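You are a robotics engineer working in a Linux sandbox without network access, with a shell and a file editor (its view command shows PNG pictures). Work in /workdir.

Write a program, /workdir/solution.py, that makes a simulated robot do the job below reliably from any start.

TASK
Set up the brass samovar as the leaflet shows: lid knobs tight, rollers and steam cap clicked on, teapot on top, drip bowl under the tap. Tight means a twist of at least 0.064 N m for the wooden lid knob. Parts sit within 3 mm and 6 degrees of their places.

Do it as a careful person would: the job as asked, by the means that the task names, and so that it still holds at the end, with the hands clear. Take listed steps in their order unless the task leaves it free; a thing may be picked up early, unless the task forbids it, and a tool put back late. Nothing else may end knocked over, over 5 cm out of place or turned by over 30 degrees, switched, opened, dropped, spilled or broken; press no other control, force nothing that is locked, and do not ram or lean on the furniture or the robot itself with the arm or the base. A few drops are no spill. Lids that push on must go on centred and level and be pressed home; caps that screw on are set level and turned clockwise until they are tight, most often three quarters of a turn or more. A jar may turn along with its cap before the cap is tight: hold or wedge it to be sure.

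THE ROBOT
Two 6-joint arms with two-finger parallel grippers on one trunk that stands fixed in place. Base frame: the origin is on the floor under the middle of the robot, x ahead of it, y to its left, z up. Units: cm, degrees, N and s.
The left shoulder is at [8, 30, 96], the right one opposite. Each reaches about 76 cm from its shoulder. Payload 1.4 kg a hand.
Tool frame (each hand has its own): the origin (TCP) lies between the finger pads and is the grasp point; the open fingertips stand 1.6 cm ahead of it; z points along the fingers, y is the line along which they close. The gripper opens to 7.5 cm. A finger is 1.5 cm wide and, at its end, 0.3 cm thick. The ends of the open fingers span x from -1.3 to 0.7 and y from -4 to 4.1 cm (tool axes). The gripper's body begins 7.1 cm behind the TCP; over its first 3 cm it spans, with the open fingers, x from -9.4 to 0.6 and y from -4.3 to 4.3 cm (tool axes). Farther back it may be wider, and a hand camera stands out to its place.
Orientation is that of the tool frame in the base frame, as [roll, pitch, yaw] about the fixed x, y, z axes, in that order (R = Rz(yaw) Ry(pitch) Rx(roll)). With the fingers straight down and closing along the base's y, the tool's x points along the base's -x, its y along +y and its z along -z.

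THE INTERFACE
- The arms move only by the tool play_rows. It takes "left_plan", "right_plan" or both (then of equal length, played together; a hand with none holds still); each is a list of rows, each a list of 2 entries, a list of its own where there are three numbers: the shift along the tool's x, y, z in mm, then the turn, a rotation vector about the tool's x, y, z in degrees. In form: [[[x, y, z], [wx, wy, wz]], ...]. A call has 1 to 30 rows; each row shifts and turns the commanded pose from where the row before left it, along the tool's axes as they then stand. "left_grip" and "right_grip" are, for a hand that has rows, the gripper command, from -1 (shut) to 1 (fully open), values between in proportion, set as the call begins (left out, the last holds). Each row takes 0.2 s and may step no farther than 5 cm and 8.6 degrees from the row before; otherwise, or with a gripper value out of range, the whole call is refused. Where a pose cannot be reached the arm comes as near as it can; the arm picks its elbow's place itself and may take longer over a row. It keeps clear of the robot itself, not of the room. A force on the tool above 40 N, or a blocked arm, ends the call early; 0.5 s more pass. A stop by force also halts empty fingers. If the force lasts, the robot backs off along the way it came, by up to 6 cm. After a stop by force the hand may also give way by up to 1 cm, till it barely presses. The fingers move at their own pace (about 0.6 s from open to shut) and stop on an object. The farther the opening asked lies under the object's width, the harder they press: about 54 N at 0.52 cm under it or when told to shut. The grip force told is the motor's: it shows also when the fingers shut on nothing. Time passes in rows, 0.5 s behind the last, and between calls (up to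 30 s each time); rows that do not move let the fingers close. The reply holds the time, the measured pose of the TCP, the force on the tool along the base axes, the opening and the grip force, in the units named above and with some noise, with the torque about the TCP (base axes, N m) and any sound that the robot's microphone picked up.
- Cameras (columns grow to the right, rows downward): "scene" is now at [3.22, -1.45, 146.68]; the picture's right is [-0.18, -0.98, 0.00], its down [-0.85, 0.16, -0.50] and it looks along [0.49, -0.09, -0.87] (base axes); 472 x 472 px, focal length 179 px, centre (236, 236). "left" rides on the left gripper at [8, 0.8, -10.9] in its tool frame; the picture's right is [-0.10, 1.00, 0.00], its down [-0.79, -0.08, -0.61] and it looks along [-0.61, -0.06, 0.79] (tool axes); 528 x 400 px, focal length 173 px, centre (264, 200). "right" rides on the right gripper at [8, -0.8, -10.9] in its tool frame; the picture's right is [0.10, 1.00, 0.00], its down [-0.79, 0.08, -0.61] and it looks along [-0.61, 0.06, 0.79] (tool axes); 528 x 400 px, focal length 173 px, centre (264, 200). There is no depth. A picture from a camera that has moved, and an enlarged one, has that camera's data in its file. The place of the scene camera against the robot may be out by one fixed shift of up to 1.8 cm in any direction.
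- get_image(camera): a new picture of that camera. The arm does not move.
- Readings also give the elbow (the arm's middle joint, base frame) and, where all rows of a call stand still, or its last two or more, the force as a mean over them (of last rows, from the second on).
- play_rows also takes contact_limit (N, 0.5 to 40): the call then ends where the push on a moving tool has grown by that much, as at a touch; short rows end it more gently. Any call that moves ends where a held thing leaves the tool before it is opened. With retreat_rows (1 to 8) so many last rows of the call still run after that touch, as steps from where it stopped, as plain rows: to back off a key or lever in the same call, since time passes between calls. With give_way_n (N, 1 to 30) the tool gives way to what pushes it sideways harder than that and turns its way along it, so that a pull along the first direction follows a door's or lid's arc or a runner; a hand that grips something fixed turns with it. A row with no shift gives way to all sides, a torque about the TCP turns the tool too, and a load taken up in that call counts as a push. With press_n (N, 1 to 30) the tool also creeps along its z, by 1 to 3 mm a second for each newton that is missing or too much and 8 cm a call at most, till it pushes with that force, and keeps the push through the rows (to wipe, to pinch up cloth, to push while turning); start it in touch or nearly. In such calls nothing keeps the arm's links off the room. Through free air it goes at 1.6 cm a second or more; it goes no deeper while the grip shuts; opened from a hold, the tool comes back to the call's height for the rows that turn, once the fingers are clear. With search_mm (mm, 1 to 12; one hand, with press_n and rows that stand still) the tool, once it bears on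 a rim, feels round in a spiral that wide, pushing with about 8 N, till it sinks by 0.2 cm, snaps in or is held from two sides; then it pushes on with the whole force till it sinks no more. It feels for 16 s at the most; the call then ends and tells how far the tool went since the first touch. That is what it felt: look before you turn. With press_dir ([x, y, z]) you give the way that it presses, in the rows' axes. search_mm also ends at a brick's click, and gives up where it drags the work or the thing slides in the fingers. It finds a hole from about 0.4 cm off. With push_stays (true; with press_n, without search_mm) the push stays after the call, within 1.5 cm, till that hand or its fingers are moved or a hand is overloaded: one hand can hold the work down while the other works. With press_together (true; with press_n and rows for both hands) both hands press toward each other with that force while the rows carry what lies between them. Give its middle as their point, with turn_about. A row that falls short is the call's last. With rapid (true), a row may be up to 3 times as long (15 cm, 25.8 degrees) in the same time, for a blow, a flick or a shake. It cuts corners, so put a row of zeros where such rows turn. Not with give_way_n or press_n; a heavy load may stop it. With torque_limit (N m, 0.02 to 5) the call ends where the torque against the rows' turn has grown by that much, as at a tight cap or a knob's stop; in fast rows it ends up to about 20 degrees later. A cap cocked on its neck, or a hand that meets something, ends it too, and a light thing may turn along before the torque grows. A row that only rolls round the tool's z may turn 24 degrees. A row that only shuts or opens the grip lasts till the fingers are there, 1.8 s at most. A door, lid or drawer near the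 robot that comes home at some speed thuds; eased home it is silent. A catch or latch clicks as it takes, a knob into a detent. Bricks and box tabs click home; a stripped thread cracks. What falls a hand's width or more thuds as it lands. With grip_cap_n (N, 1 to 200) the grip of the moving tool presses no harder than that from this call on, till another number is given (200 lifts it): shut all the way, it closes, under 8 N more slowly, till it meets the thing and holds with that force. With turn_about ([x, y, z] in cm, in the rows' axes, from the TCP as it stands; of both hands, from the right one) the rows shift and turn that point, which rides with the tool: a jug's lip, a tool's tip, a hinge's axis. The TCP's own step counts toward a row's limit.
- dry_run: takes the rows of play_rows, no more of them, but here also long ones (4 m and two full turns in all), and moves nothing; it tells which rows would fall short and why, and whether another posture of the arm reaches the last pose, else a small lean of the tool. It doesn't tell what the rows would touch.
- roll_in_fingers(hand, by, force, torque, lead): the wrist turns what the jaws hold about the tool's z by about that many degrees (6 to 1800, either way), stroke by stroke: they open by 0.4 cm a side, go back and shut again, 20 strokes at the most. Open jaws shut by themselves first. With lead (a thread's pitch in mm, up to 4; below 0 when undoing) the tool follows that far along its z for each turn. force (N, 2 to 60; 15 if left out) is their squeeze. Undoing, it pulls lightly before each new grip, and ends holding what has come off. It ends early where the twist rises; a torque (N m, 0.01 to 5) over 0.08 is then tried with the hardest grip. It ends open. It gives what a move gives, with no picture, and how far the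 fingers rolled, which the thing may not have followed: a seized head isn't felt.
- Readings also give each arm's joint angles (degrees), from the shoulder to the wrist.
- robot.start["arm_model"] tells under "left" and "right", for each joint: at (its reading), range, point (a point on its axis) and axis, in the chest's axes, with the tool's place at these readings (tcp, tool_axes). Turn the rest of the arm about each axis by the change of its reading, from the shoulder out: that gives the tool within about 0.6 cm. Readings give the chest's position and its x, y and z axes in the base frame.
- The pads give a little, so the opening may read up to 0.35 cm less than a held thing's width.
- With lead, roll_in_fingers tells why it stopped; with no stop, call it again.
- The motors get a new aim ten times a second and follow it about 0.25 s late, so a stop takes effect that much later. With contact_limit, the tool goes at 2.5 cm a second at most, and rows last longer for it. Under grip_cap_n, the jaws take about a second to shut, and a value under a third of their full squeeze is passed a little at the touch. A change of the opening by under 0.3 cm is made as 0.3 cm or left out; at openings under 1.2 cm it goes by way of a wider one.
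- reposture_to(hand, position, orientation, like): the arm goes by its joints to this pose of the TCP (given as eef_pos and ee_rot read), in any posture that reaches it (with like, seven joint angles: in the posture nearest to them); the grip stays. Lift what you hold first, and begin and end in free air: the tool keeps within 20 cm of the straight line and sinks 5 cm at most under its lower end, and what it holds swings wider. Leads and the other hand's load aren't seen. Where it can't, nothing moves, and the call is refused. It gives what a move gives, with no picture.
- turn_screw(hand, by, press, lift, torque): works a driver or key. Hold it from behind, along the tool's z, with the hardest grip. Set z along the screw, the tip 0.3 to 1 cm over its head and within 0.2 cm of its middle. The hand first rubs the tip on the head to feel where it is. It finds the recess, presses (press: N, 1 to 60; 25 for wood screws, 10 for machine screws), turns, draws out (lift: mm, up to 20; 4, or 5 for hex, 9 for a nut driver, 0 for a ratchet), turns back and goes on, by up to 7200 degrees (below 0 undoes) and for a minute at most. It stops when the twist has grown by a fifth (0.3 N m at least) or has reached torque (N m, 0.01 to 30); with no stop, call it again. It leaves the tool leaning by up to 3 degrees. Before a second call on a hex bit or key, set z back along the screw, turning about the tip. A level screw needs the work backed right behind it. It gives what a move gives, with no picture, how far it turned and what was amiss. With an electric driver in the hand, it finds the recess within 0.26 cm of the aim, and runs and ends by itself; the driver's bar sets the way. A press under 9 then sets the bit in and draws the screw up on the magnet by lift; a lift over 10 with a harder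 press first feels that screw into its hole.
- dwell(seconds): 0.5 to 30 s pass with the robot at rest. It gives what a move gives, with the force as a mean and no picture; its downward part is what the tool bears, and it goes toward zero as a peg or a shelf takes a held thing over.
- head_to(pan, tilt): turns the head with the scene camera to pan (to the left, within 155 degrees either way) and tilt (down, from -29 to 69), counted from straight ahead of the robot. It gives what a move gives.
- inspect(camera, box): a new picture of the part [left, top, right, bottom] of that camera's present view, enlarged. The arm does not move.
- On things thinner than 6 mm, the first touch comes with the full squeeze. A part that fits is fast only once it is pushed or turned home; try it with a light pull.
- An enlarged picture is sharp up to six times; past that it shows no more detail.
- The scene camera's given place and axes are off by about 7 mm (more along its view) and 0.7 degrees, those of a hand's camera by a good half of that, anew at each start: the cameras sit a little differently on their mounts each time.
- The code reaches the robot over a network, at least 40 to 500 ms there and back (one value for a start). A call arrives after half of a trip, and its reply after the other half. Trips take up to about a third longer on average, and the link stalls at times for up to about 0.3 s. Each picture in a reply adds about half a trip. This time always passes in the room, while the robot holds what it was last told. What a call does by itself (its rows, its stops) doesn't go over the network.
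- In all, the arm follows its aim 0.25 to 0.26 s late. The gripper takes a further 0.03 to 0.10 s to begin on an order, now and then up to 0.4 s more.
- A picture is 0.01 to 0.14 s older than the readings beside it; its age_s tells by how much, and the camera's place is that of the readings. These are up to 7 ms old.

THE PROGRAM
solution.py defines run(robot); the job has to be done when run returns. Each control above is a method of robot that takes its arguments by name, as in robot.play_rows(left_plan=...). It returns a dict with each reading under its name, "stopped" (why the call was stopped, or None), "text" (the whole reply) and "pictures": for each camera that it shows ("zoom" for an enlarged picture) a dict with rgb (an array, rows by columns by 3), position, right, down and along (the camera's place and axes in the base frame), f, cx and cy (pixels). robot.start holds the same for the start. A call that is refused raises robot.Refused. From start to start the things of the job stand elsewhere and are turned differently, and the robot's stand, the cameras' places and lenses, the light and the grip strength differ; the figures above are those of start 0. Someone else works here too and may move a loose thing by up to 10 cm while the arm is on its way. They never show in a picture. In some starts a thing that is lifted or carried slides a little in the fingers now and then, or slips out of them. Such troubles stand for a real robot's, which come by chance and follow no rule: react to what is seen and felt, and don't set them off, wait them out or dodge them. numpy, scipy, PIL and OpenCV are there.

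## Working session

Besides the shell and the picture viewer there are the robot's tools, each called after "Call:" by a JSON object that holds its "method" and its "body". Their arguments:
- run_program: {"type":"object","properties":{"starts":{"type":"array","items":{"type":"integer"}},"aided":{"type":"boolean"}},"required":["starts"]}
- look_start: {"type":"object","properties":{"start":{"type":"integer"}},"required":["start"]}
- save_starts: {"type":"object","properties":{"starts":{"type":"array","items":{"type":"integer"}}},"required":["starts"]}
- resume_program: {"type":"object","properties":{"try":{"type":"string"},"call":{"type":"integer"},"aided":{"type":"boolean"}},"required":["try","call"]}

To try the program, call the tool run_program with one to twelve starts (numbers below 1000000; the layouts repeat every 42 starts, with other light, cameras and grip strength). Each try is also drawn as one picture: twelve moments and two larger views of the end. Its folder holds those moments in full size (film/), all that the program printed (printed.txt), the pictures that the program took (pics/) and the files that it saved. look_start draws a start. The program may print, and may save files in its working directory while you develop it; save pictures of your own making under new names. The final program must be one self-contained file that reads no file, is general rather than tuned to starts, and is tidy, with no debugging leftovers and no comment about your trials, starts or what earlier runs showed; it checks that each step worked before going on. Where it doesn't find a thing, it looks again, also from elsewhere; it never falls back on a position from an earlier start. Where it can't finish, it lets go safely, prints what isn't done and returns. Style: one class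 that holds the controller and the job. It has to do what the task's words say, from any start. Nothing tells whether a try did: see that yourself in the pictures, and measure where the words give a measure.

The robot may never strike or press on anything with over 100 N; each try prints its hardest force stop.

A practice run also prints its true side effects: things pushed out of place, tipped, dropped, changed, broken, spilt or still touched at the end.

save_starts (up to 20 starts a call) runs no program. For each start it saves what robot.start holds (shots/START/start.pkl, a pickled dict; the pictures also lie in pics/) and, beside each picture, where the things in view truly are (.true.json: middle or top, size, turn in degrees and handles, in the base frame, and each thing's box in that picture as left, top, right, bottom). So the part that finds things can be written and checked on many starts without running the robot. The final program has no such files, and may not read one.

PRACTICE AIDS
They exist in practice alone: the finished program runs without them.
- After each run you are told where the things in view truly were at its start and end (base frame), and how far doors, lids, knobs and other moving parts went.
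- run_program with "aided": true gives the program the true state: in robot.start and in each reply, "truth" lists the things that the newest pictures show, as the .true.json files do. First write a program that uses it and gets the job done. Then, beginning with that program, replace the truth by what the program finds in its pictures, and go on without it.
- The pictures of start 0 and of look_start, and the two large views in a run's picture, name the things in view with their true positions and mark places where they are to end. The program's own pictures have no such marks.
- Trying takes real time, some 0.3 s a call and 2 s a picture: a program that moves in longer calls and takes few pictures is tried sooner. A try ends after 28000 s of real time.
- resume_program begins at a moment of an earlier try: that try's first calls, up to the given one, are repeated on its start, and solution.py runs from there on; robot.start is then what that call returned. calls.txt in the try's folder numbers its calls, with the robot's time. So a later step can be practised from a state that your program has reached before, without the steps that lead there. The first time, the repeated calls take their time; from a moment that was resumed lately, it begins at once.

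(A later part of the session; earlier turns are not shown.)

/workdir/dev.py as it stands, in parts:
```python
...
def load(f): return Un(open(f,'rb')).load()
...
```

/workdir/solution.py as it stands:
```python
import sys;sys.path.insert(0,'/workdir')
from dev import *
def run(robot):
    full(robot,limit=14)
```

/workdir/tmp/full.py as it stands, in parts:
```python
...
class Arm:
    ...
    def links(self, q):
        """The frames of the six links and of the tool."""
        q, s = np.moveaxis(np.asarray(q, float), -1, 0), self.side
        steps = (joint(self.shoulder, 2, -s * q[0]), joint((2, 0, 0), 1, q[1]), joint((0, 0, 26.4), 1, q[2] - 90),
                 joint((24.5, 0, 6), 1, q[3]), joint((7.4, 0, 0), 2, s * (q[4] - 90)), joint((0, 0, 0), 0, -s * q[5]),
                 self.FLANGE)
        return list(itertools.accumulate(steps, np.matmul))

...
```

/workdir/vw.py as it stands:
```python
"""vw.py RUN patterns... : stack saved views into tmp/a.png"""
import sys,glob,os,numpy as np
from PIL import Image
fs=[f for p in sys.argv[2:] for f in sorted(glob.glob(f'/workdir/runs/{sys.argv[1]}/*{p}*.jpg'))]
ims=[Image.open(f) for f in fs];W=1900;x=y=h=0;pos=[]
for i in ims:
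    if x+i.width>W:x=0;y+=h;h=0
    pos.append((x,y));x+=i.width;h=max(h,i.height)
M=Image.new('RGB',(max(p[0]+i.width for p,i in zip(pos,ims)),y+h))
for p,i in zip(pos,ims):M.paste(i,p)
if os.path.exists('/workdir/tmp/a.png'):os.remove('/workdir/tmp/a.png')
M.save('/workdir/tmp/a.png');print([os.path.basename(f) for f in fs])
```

View /workdir/tmp/a.png

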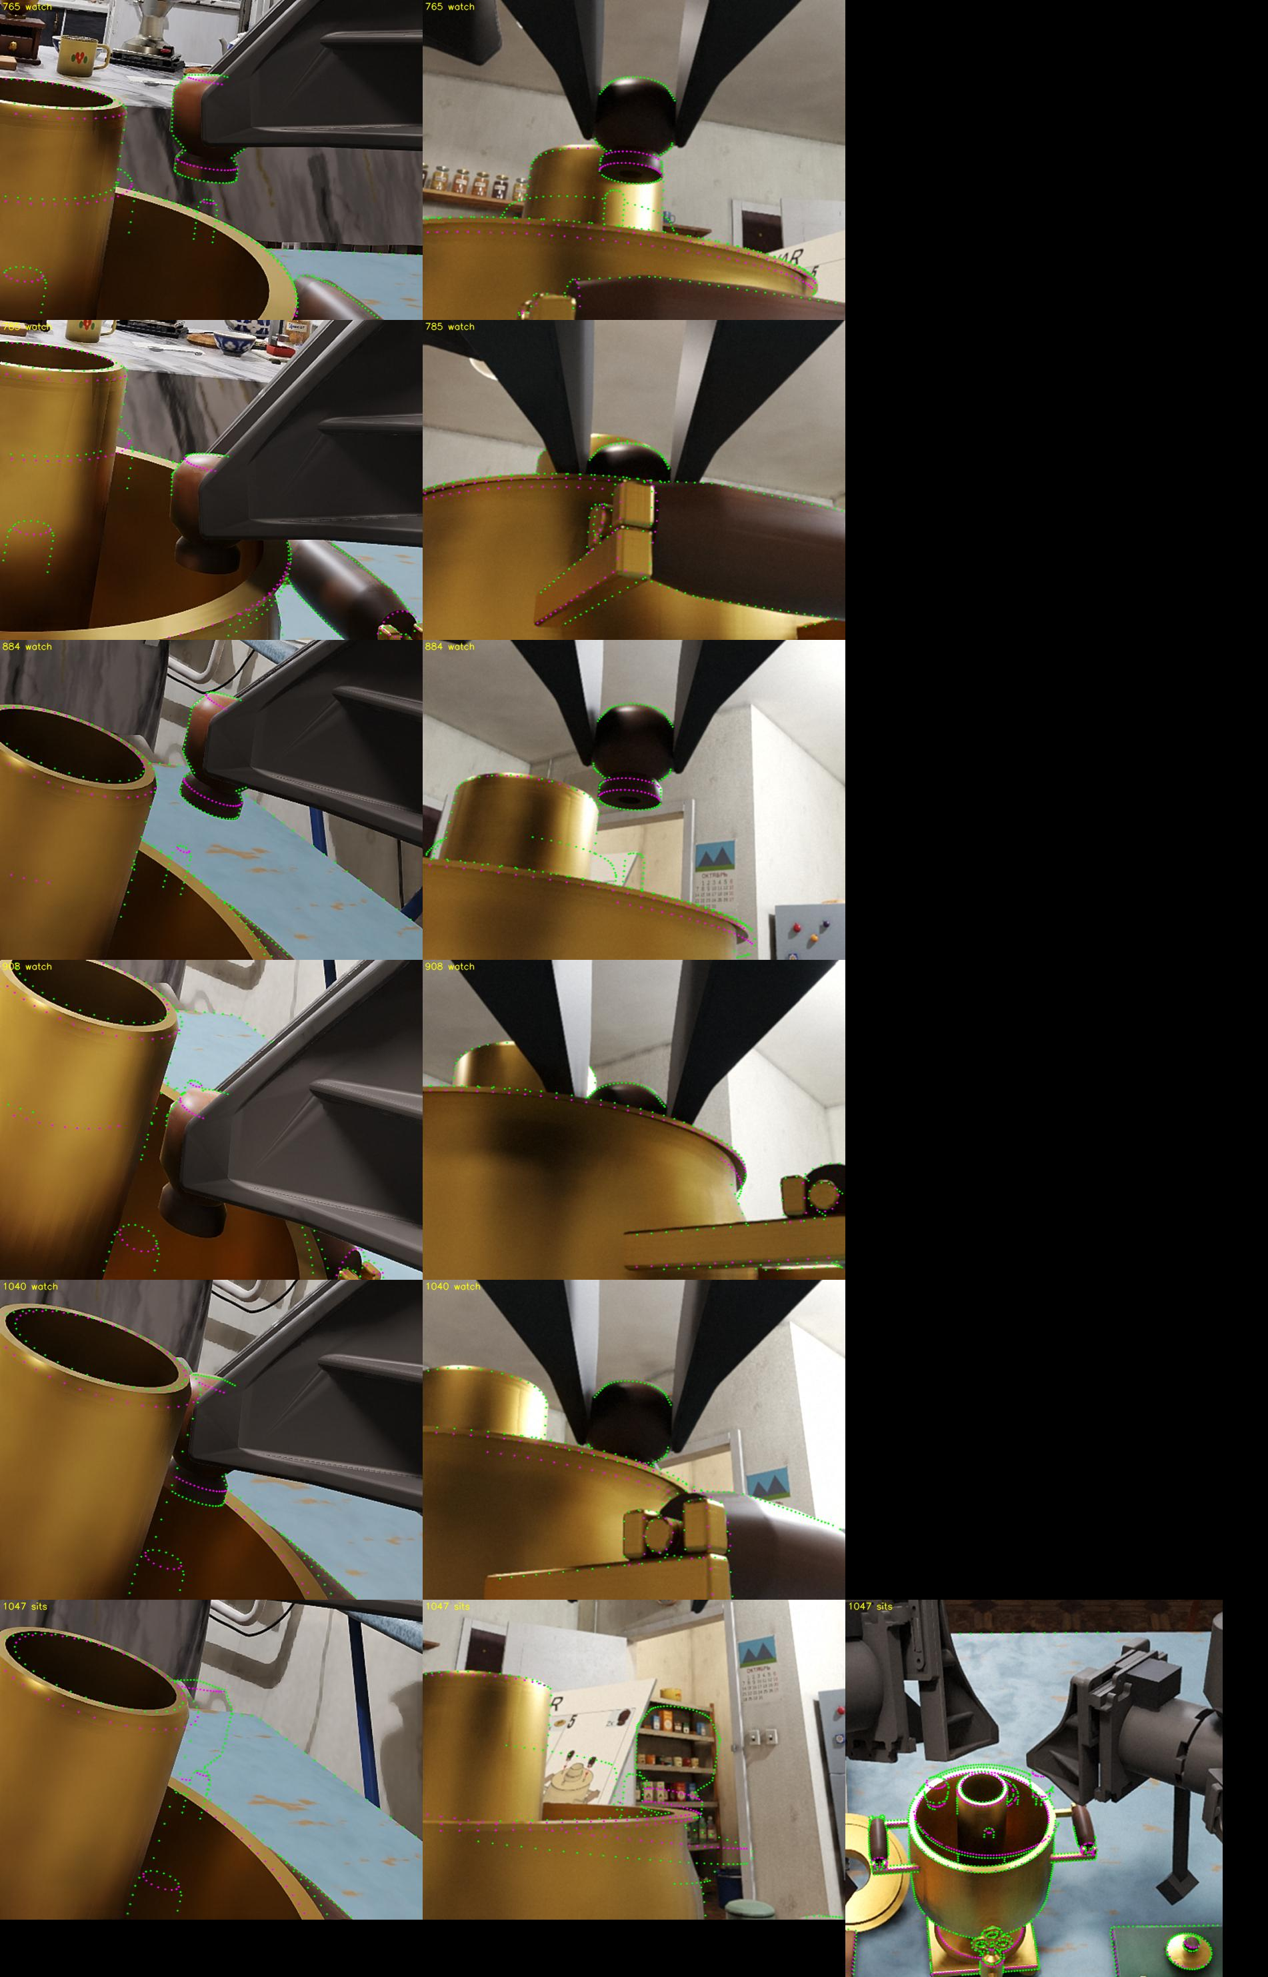

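```bash
cd /workdir; ls runs/040_start11 | grep -E "v0(6[6-9]|7[0-3])" | tr '\n' ' '; python3 vw.py 040_start11 v0664_w v0689_w v0704_w v0709_t v0720_t; python3 -c "
from PIL import Image
i=Image.open('/workdir/tmp/a.png');i.resize((i.width*3//4,i.height*3//4)).save('/workdir/tmp/a.png')"; python3 - <<'E'
from dev import *
L=pickle.load(open('runs/040_start11/log.pk','rb'));a=Arm('right')
for l in L:
    if 655<=l['n']<=728 and l['h']=='right' and (abs(l['r']-l['r0']).max()>1.5 or abs(l['c']-l['r']).max()>2): print(l['n'],l['r'].round(0),'c-r',(l['c']-l['r']).round(1),a.links(l['r'])[6][:3,3].round(1),np.round(l['F']))
E
```

```text
v0664_watch.jpg v0667_watch.jpg v0677_watch.jpg v0689_watch.jpg v0704_watch.jpg v0709_trouble.jpg v0719_hold.jpg v0720_trouble.jpg v0727_hold.jpg v0730_hold.jpg ['v0664_watch.jpg', 'v0689_watch.jpg', 'v0704_watch.jpg', 'v0709_trouble.jpg', 'v0720_trouble.jpg']
657 [  9.  50.  97. -72.  39.  11.] c-r [ 0.3  0.7 -0.5 -0.8  0.6  0.7] [61.4 -7.6 96. ] [-2. -0.  2.]
665 [  9.  52.  95. -70.  38.  10.] c-r [-0.3  0.5 -0.6  0.7 -0.6 -0.1] [62.  -7.8 94.8] [-2.  0.  0.]
668 [  8.  50.  96. -67.  38.   6.] c-r [-0.2 -1.4  0.4  0.8 -0.6 -0.6] [62.1 -8.2 95.1] [ 2.  0. -1.]
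670 [  8.  50.  96. -66.  37.   5.] c-r [-0.  -0.3  0.1  0.8 -0.5 -0.7] [62.  -8.1 94.6] [-1.  0. -1.]
672 [  9.  50.  95. -63.  37.   3.] c-r [-0.  -0.3  0.2  0.6 -0.  -0.4] [62.1 -8.1 93.9] [-1. -0. -1.]
674 [  9.  50.  95. -62.  37.   3.] c-r [ 0.  -0.3  0.2  2.9 -0.  -1.7] [62.1 -8.  93.7] [-2.  0.  1.]
675 [  9.  50.  95. -61.  37.   2.] c-r [-0.  -0.   0.1  2.7 -0.7 -1.4] [62.1 -8.  93.7] [-1. -0.  1.]
678 [  9.  50.  95. -61.  37.   4.] c-r [ 0.1 -2.2  0.7 -0.6  0.7  1.1] [62.1 -8.  94. ] [ 3.  1. -2.]
679 [  9.  49.  96. -61.  38.   4.] c-r [ 0.1 -2.1  0.4 -1.2  0.5  1.3] [62.  -7.9 94.1] [ 4.  0. -3.]
680 [  8.  49.  96. -61.  38.   5.] c-r [-0.1 -2.  -0.6 -1.4  0.3  0.8] [62.  -8.2 94.2] [ 1. -0. -3.]
681 [  8.  49.  96. -63.  38.   7.] c-r [ 0.1 -0.7  0.  -4.  -0.   1. ] [62.  -8.1 94.5] [-0. -1. -1.]
682 [  8.  49.  96. -65.  38.   8.] c-r [-0.  -0.8 -0.1 -3.3 -0.1  0.8] [61.9 -8.1 95.2] [ 1.  0. -2.]
683 [  8.  49.  96. -66.  38.   8.] c-r [ 0.  -0.7 -0.  -3.5 -0.   0.2] [61.9 -8.1 95.3] [ 2.  0. -2.]
684 [  8.  49.  96. -66.  38.   9.] c-r [-0.  -0.8 -0.1 -3.7 -0.   1. ] [61.9 -8.  95.4] [-0.  1. -2.]
685 [  9.  49.  96. -68.  38.   9.] c-r [-0.1 -0.7 -0.2 -3.4  0.4  0.7] [61.8 -8.  95.7] [ 0.  1. -1.]
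686 [  8.  49.  96. -67.  38.   8.] c-r [ 0.  -0.8 -0.2 -2.4  0.1 -0.1] [61.9 -8.  95.5] [-1. -0. -2.]
687 [  8.  49.  96. -68.  38.   8.] c-r [ 0.  -0.7 -0.3 -3.1  0.6  0.3] [61.9 -8.1 95.7] [-1.  0. -2.]
690 [  8.  49.  96. -84.  40.  19.] c-r [ 0.  -0.8 -0.2 -3.3  1.7  0.6] [ 61.1  -8.  100.7] [-0.  0. -2.]
691 [  8.  49.  96. -78.  39.  16.] c-r [ 0.  -0.8 -0.2 -1.2  0.2 -0.5] [61.3 -7.9 98.6] [ 1.  0. -3.]
692 [  8.  49.  96. -73.  37.  12.] c-r [ 0.  -0.5  0.1  2.5 -0.  -0.5] [61.5 -7.9 97.5] [-2. -0. -1.]
693 [  8.  49.  96. -85.  39.  21.] c-r [-0.  -0.5 -0.3 -2.5  1.8  0.8] [ 60.7  -7.9 100.9] [ 1.  1. -1.]
694 [  8.  49.  97. -76.  38.  15.] c-r [-0.  -0.6 -0.4 -1.4  0.3 -0.2] [61.2 -7.8 98. ] [-0. -0. -2.]
695 [  8.  49.  97. -74.  37.  11.] c-r [ 0.  -0.5 -0.2  2.9 -0.2 -0.7] [61.3 -7.9 97.5] [-0. -1. -0.]
696 [  8.  49.  97. -85.  41.  24.] c-r [-0.  -0.6 -0.3 -2.8  1.7  0.9] [ 60.9  -8.  101. ] [-0.  0. -2.]
697 [  8.  55.  96. -89.  41.  24.] c-r [-0.   2.3  0.6  4.  -0.2  0.1] [61.1 -7.9 96.8] [-4.  0.  5.]
698 [  9.  57.  94. -91.  42.  25.] c-r [-0.   2.7  1.1  3.9 -0.7 -0.5] [61.3 -7.9 96.7] [-2. -1.  7.]
699 [  9.  59.  93. -91.  43.  26.] c-r [-0.   3.4  1.5  4.  -1.1 -0.6] [61.9 -8.  96.6] [-3. -1.  9.]
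700 [  9.  51.  95. -76.  39.  13.] c-r [ 0.2 -0.6  1.   3.1 -0.9 -0.6] [62.  -7.7 97.3] [2. 1. 0.]
701 [  9.  51.  95. -76.  39.  13.] c-r [ 0.1  1.9  1.4  5.1 -0.9 -0.6] [62.1 -7.8 97.2] [-0. -1.  5.]
702 [  9.  51.  95. -76.  39.  13.] c-r [ 0.1  1.9  1.7  5.6 -1.  -0.5] [62.  -7.6 97.2] [ 0. -1.  6.]
705 [  9.  49.  97. -73.  38.   2.] c-r [ 0.1  0.6  1.6  5.2 -0.4 -1.3] [61.9 -7.6 97.4] [ 3. -1.  3.]
706 [  9.  49.  97. -74.  39.   1.] c-r [-0.1  3.1  1.9  6.   0.5 -1. ] [62.  -7.8 97.2] [-2. -0.  8.]
717 [  9.  48.  98. -71.  39.   1.] c-r [ 0.1 -0.2  0.8  2.1 -0.   0.4] [61.9 -7.7 97.5] [ 2. -0.  1.]
725 [ 46.  48.  78.  35. 108.  43.] c-r [-0.4  0.9  0.1 -0.4  0.5 -0.3] [42.4  3.9 80.2] [ 0. -0.  1.]
728 [12. 38. 92. 40. 93. 13.] c-r [-0.2 -1.  -0.1 -0.2 -0.8 -0.5] [ 45.9 -21.1  81.1] [ 2.  0. -1.]
```

View /workdir/tmp/a.png

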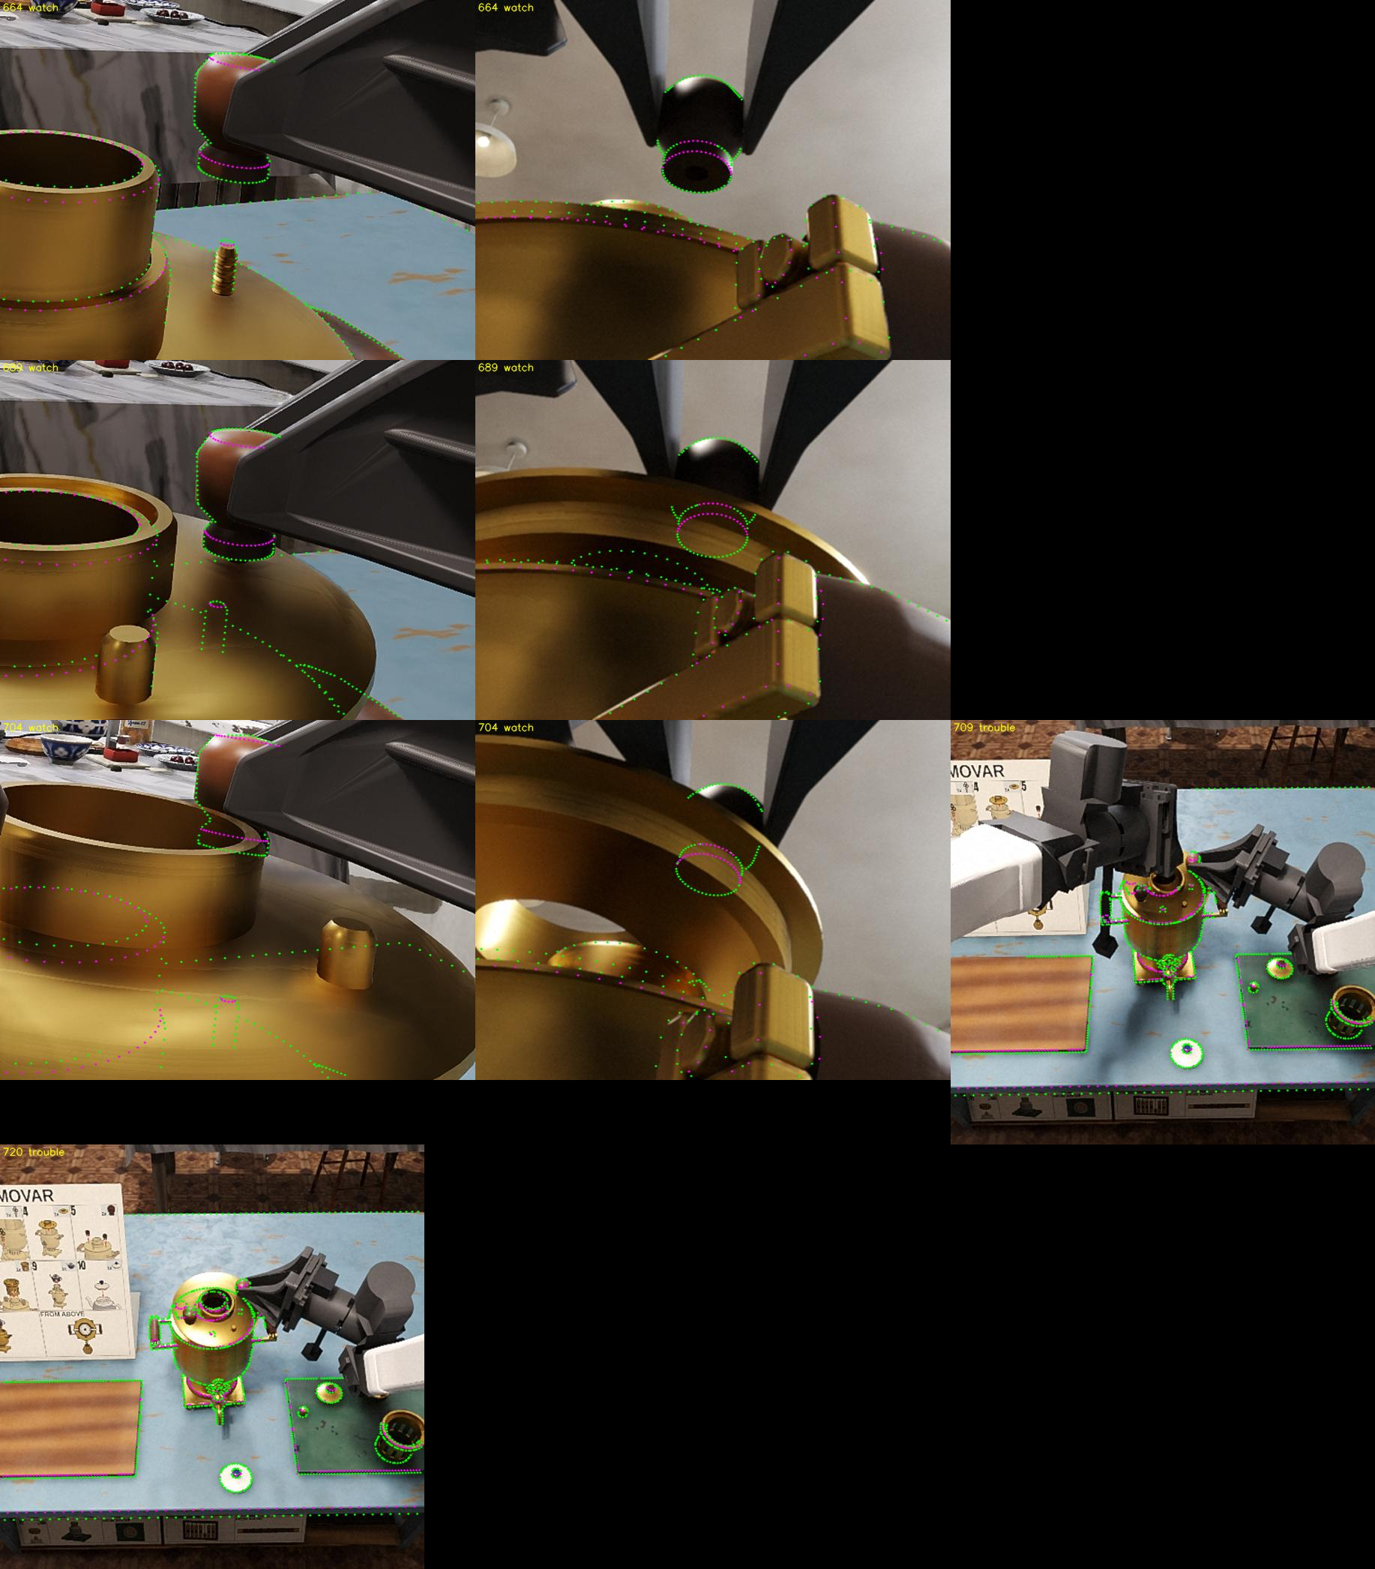

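```bash
cd /workdir && wc -l src/*.py && cat solution.py
```

```text
   121 src/a_geom.py
   133 src/b_shape.py
   167 src/c_parts.py
   306 src/d_fit.py
   170 src/e_arm.py
    55 src/f_head.py
   156 src/g_see.py
   181 src/h_move.py
   222 src/i_plan.py
   175 src/j_look.py
   499 src/k_job.py
  2185 total
import sys;sys.path.insert(0,'/workdir')
from dev import *
def run(robot):
    full(robot,limit=14)
```

```bash
cd /workdir && cat src/c_parts.py src/f_head.py
```

```text
# ---------------------------------------------------------------- the things of the job
# A part's origin is the middle of its foot. The samovar's tap and the lid's vent point along -x.

def samovar_shape():
    shape = Shape(0.3).box((-5.42, 5.42), (-5.42, 5.42), (1.3, 1.9))
    shape.lathe([(4.4, 1.9), (4.4, 2.58), (2.78, 3.24), (2.78, 5.28), (2.95, 5.84), (5.22, 6.66), (6.55, 8.49),
                 (6.76, 12.04), (6.58, 15.35), (6.12, 16.86), (6.53, 17.13), (6.53, 17.23), (5.92, 17.23), (5.92, 9),
                 (2.18, 9), (2.18, 20.5), (1.88, 20.64), (1.81, 20.64), (1.81, 9)])
    for sx, sy in itertools.product((-1, 1), repeat=2):
        xs = (2.61 * sx, 3.05 * sx)
        shape.box(xs, (5.6 * sy, 10.08 * sy), (14.11, 14.67))
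        shape.box(xs, (9.73 * sy, 10.08 * sy), (14.67, 15.37)).box(xs, (8.73 * sy, 9.08 * sy), (14.67, 15.37))
    shape.lathe([(0, 6.86), (0.72, 6.86), (1.08, 7.3), (1.08, 9.64), (0.65, 9.64), (0.65, 7.4)], (-9.82, 0, 0))
    shape.tube([(-6, 0, 8.22), (-9.2, 0, 8.22)], 0.62)
    return shape.tube([(-10.8, 0, 8.22), (-12.02, 0, 8.22), (-12.4, 0, 7.57), (-12.87, 0, 6.06)], 0.47)


def lid_shape():
    shape = Shape(0.25).lathe([(5.4, 0), (5.64, 0), (5.64, 0.5), (6.6, 0.5), (6.6, 0.8), (4.5, 1.1), (2.7, 1.3),
                               (2.7, 2.21), (2.59, 2.44), (2.27, 2.44), (2.27, 0.6), (5.4, 0.6)])
    shape.spacing = 0.13
    for y in (-4.61, 4.61):
        shape.lathe([(0.23, 1.1), (0.23, 1.96), (0.16, 2.06), (0, 2.06)], (0, y, 0))
    return shape.lathe([(0.4, 1.1), (0.4, 1.75), (0.32, 1.87), (0, 1.87)], (-4.63, 0, 0))


def key_shape():
    shape = Shape(0.15).lathe([(0, 0), (0.34, 0), (0.47, 0.27), (0.47, 2.1), (0.84, 2.1), (0.84, 2.29), (0.36, 2.53),
                               (0.25, 3.4), (0, 3.4)])
    a = np.arange(13) * np.pi / 6
    for y, z in ((-0.92, 4.07), (0.92, 4.07), (0, 5.2)):
        shape.tube(np.c_[0 * a, y + 0.7 * np.cos(a), z + 0.7 * np.sin(a)], 0.21)
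    return shape


def teapot_shape():
    shape = Shape(0.25).lathe([(0, 0), (2.65, 0), (2.65, 0.62), (3.9, 1.8), (4.33, 2.98), (3.7, 5.07), (2.3, 5.98),
                               (2.52, 6.58), (2.56, 6.8), (2.2, 6.8), (2.1, 6.1), (3.8, 3), (0, 0.5)])
    handle = (3.25, 5.09), (5.3, 5.61), (6.32, 5.48), (7.08, 4.02), (6.26, 3.13), (4.22, 2.16)
    shape.tube([(0, -y, z) for y, z in handle], 0.4)
    return shape.tube([(0, 3.86, 2.41), (0, 5.43, 3.5), (0, 6.07, 5.32), (0, 7.32, 6.66)], 0.56)


def cutting_board_shape():
    shape = Shape(0.5).box((-9.95, 9.95), (-13.95, 13.95), (0.05, 0.92)).box((-8, -3), (9.85, 12.65), (1, 1.4))
    shape.spacing = 0.25
    return shape.lathe([(1.3, 1.4), (1.3, 2.6), (0.6, 2.6), (0.6, 1.4)], (-5.5, 11.25, 0))


# A finger's cross-sections in the tool frame: z, from x, to x, from y, to y.
FINGER_SECTIONS = np.array([(-5, -7.78, 0.58, 0.29, 2.28), (-3.2, -4.84, 0.56, 0.21, 1.54), (-1.3, -2.91, 0.54, 0, 0.75),
                            (1.15, -1.02, 0.55, 0, 0.28), (1.6, -0.5, 0.47, 0, 0.26)])


def finger_spheres():
    spheres = []
    for z in (1.46, 1.1, 0.6, 0, -0.7, -1.5, -2.5, -3.7, -5.1):
        x0, x1, y0, y1 = (np.interp(z, FINGER_SECTIONS[:, 0], column) for column in FINGER_SECTIONS.T[1:])
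        r = (y1 - y0) / 2
        spheres += [(x, y0 + r, z, r) for x in np.linspace(x0 + r, x1 - r, 5)]
    return np.array(spheres)


def finger_shape(side):
    shape = Shape(0.2)
    for pair in zip(FINGER_SECTIONS, FINGER_SECTIONS[1:]):
        shape.block([(x, side * y, s[0]) for s in pair for x in s[1:3] for y in s[3:]])
    c = shape.creases
    shape.creases = c[((abs(c[:, 5]) > 0.1) | (c[:, 2] > 1.59)) & (c[:, 12] > 0)]
    return shape


SAMOVAR, CUTTING_BOARD = samovar_shape(), cutting_board_shape()
BOARD_HALF = np.array([10, 14])
GREEN_BOARD = Shape(0.5).box((-9.92, 9.92), (-13.92, 13.92), (0.05, 0.92))
TABLE_SIZE, TABLE_HEIGHT = np.array([80.0, 121.6]), 74.0
TABLE = Shape(1.5).box((0, TABLE_SIZE[0]), (-TABLE_SIZE[1] / 2, TABLE_SIZE[1] / 2), (-3, -0.12))
LEAFLET = Shape(1).block([(x, y, z) for x, z in ((0, 0), (15.3, 26.5), (19.3, 0)) for y in (-21, 21)])
FINGERS = finger_shape(-1), finger_shape(1)
PALM = Shape(3).box((-10, 1), (-6.2, 6.2), (-9.3, -5), False).box((-7.4, -1.4), (-3, 3), (-21, -9), False)
FOREARM = Shape(5).block([(x, y, z + k) for x, z in ((-3, 0), (27, 6)) for y in (-4, 4) for k in (-4, 4)], False)
WRIST = Shape(5).box((0, 11), (-3.5, 3.5), (-3.5, 10), False)


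class Grip:
    """A way to pinch a part: where, along which line, how wide it is there and how far up the fingers."""

    def __init__(self, middle, closing, width, depth=1.1, spare=1.5, cost=0.0):
        self.middle, self.closing, self.width = np.array(middle, float), closing, width
        self.depth, self.opening, self.cost = depth, min(width + spare, 7.5), cost

    def tool(self, pitch, side):
        """The tool's pose in the part's frame, leaning by the pitch from the part's axis."""
        y = side * self.closing
        R = turn(-pitch * y) @ np.c_[np.cross(y, -Z), y, -Z]
        return pose(self.middle, R) @ pose((0.03, 0, -self.depth))


class Kind:
    """A kind of part.

    stops are the tilts at which it may be put down, rests are all at which it can lie. period is the turn
    about its axis that leaves it the same (0: any). A hold is a grip with a pose of the tool; twins are
    moves that leave the part the same.
    """

    def __init__(self, name, colour, shape, grips, stops=(0,), rests=(), period=0, reversible=False):
        self.name, self.colour, self.shape, self.stops, rests = name, colour, shape, stops, stops + rests
        self.lead = shape.middle if reversible else np.zeros(3)
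        self.rests, self.period, self.reversible = rests, period, reversible
        self.twins = spins(np.arange(0, 360, period or 15))
        if reversible:
            self.twins = np.vstack([self.twins, turned(np.eye(4), 180 * X, shape.middle) @ self.twins])
        pitches = np.arange(-180, 180, 7.5) if len(rests) > 1 else np.arange(-30, 91, 5) + rests[0]
        holds = [(grip, spin @ grip.tool(pitch, side)) for grip in grips for pitch in pitches
                 for spin in spins(np.arange(0, 360, 15) if period == 360 else [0])
                 for side in ((1, -1) if grip.middle[:2].any() else (1,))]
        self.grips, self.tools = [grip for grip, _ in holds], np.array([tool for _, tool in holds])

    def resting(self, tilt, yaw):
        """Its pose at rest, with its middle over the origin."""
        R = turn(Z * yaw) @ turn(Y * tilt)
        return pose((R @ -self.shape.middle) * [1, 1, 0] - Z * (self.shape.cloud @ R[2]).min(), R)

    def nearest(self, T, other):
        """Of the poses that look like T, the one that is turned least from the other."""
        T = min(T @ self.twins, key=lambda twin: norm(rotvec(twin @ inv(other))))
        return T if self.period else pose(T[:3, 3], turn(swing(other[:3, 2], T[:3, 2])) @ other[:3, :3])

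    def yaws(self, tilt, step):
        """The turns that make it look different at this tilt."""
        return np.arange(0, (self.period or 1) if tilt % 180 == 0 else 180 if self.reversible else 360, step)


def lathe(spacing, *profile):
    return Shape(spacing).lathe(profile)


ROLLER = Kind('handle roller', 'wood', lathe(
    0.15, (0, 0), (0.22, 0), (0.22, 0.6), (0.68, 0.6), (0.85, 1.7), (0.85, 4.6), (0.68, 5.7), (0.22, 5.7),
    (0.22, 6.3), (0, 6.3)), [Grip((0, 0, 3.15), Y, 1.7, 1.15)], stops=(90,), reversible=True)
KEY = Kind('tap key', 'brass', key_shape(), [
    Grip((0, 0, 4.6), X, 0.42, 0.6, 2), Grip((0, 0, 4.07), Y, 3.66, 0.4, cost=0.7), Grip((0, 0, 4.07), Y, 3.66, 1.25, cost=2),
    Grip((0, 0, 1.2), Y, 0.94, cost=1)], stops=(99,), rests=(0,), period=180)
LID = Kind('ring lid', 'brass', lid_shape(), [Grip((0, 0, 2.15), Y, 5.4)], period=360)
KNOB = Kind('lid knob', 'wood', lathe(
    0.1, (0.25, 0), (0.77, 0), (0.77, 0.29), (0.56, 0.5), (0.98, 0.85), (1.1, 1.83), (0.85, 2.27), (0, 2.42)),
    [Grip((0, 0, 1.5), Y, 2.15, spare=1)], stops=(0, 87), rests=(180,))
TURNING = Grip((0, 0, 1.9), Y, 2.15, 1.0, 1.0)
STEAM_CAP = Kind('steam cap', 'brass', lathe(0.1, (0.4, 0), (0.75, 0), (0.75, 1), (0.52, 1.39), (0, 1.5)),
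                 [Grip((0, 0, 0.9), Y, 1.5)], rests=(90,))
FLUE_CAP = Kind('flue cap', 'brass', lathe(
    0.13, (0, 0), (1.65, 0), (1.65, 0.6), (2.26, 0.6), (2.26, 0.85), (1.25, 1.15), (0.4, 1.4), (0.4, 1.62), (0.77, 1.65),
    (0.77, 2.22), (0.55, 2.44), (0, 2.5)), [Grip((0, 0, 2.15), Y, 1.55)])
CROWN = Kind('crown', 'brass', lathe(
    0.25, (2.75, 0), (2.96, 0), (2.96, 4.46), (3.68, 5.21), (3.68, 6), (3.33, 6), (3.33, 5.34), (2.75, 5.34), (2.75, 0)),
    [Grip((3.5, 0, 6.15), X, 0.37, spare=1.1)])
TEAPOT = Kind('teapot', 'china', teapot_shape(), [Grip((0, 0, 6.7), Y, 5.1)], period=360)
TEAPOT_LID = Kind('teapot lid', 'china', lathe(
    0.13, (0, 0), (2, 0), (2, 0.6), (2.62, 0.6), (2.62, 0.78), (1.31, 1.32), (0.41, 1.46), (0.41, 1.85), (0.71, 1.9),
    (0.71, 2.53), (0.5, 2.72), (0, 2.8)), [Grip((0, 0, 2.3), Y, 1.42)])
BOWL = Kind('drip bowl', 'brass', lathe(
    0.2, (0, 0), (1.7, 0), (1.7, 0.25), (2.67, 1.45), (2.9, 3), (2.71, 3), (2.47, 1.5), (1.5, 0.35), (0, 0.35)),
    [Grip((0, 0, 2.6), Y, 5.8), Grip((2.78, 0, 2.8), X, 0.2, cost=0.5)])
KINDS = (LID, TEAPOT, CROWN, BOWL, TEAPOT_LID, FLUE_CAP, ROLLER, ROLLER, KEY, KNOB, KNOB, STEAM_CAP)


# ---------------------------------------------------------------- the controller and the job

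class Failed(Exception):
    """A step did not work out."""


class Seat:
    """The place of a part on its carrier.

    rims are the heights over that place at which the part enters something. A way is the offsets that
    it passes on coming there. A part stands proud until it is fixed, and is guided if the seat centres it.
    The limits are those of its misfit. Setting it shakes some kinds of parts that were set before.
    askew are other turns at which it may go in, to be turned to its place afterwards.
    """

    def __init__(self, name, kind, carrier, T, rims, fixing=None, ways=None, guided=True, shakes=(), askew=()):
        self.name, self.kind, self.carrier, self.T, self.rims, self.fixing = name, kind, carrier, T, rims, fixing
        self.ways = np.array(ways or [[Z * (rims[0] + 1.5)]])
        self.guided, self.shakes, self.askew = guided, shakes, askew
        self.proud = {'screw': 0.27, 'click': 0.1, None: 0.0}[fixing]
        self.limits = np.array([0.5, 0.5, 12] if fixing else [0.35 if guided else 0.22, 0.24, 4.5])


LIFT, HOVER, CLICK_FORCE, TIGHT_DRAG, THREAD, MISTURN, TRIES = 4.0, 0.6, 26, 0.6, 1080, 3, 20
UNDER_TAP = [1.8 * Z - np.outer(np.linspace(5, 0, 5), turn(Z * yaw)[0]) for yaw in (0, -45, 45, -90, 90)]
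SEATS = [Seat('left roller', ROLLER, None, pose((-3.15, 9.4, 15), turn(Y * 90)), [1.0], 'click'),
         Seat('right roller', ROLLER, None, pose((-3.15, -9.4, 15), turn(Y * 90)), [1.0], 'click'),
         Seat('tap key', KEY, None, pose((-9.82, 0, 7.6)), [2.1], askew=(-55, -28, 28, 55)),
         Seat('ring lid', LID, None, pose((0, 0, 16.6)), [3.5, 0.65], askew=(-56, -28, 28, 56)),
         Seat('left knob', KNOB, LID, pose((0, 4.61, 1.08)), [1.0], 'screw'),
         Seat('right knob', KNOB, LID, pose((0, -4.61, 1.08)), [1.0], 'screw'),
         Seat('steam cap', STEAM_CAP, LID, pose((-4.63, 0, 1.08)), [0.8], 'click', shakes=(LID, KEY)),
         Seat('flue cap', FLUE_CAP, None, pose((0, 0, 20.04)), [0.6]),
         Seat('crown', CROWN, LID, pose((0, 0, 1.15)), [3.75, 1.3], shakes=(LID,)),
         Seat('teapot', TEAPOT, CROWN, pose((0, 0, 5.34)), [0.7], guided=False),
         Seat('teapot lid', TEAPOT_LID, TEAPOT, pose((0, 0, 6.2)), [0.6], shakes=(TEAPOT,)),
         Seat('drip bowl', BOWL, None, pose((-12.9, 0, 0)), [0.0], ways=UNDER_TAP, guided=False,
              shakes=(KEY, TEAPOT, TEAPOT_LID))]


class SamovarJob:
    """Holds what is known of the robot and the table, and does the job."""

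    def __init__(self, robot):
        self.robot = robot
        self.arms = Arm('left'), Arm('right')
        self.head = Frame(np.eye(4), parent=Frame(np.eye(4)))
        self.fixtures, self.boards, self.parts, self.refuted, self.casts, self.heard = [], [], [], [], {}, ''
        self.take(robot.start)
        self.first_readings = {arm: arm.readings for arm in self.arms}

    def other(self, arm):
        return self.arms[arm is self.arms[0]]
```

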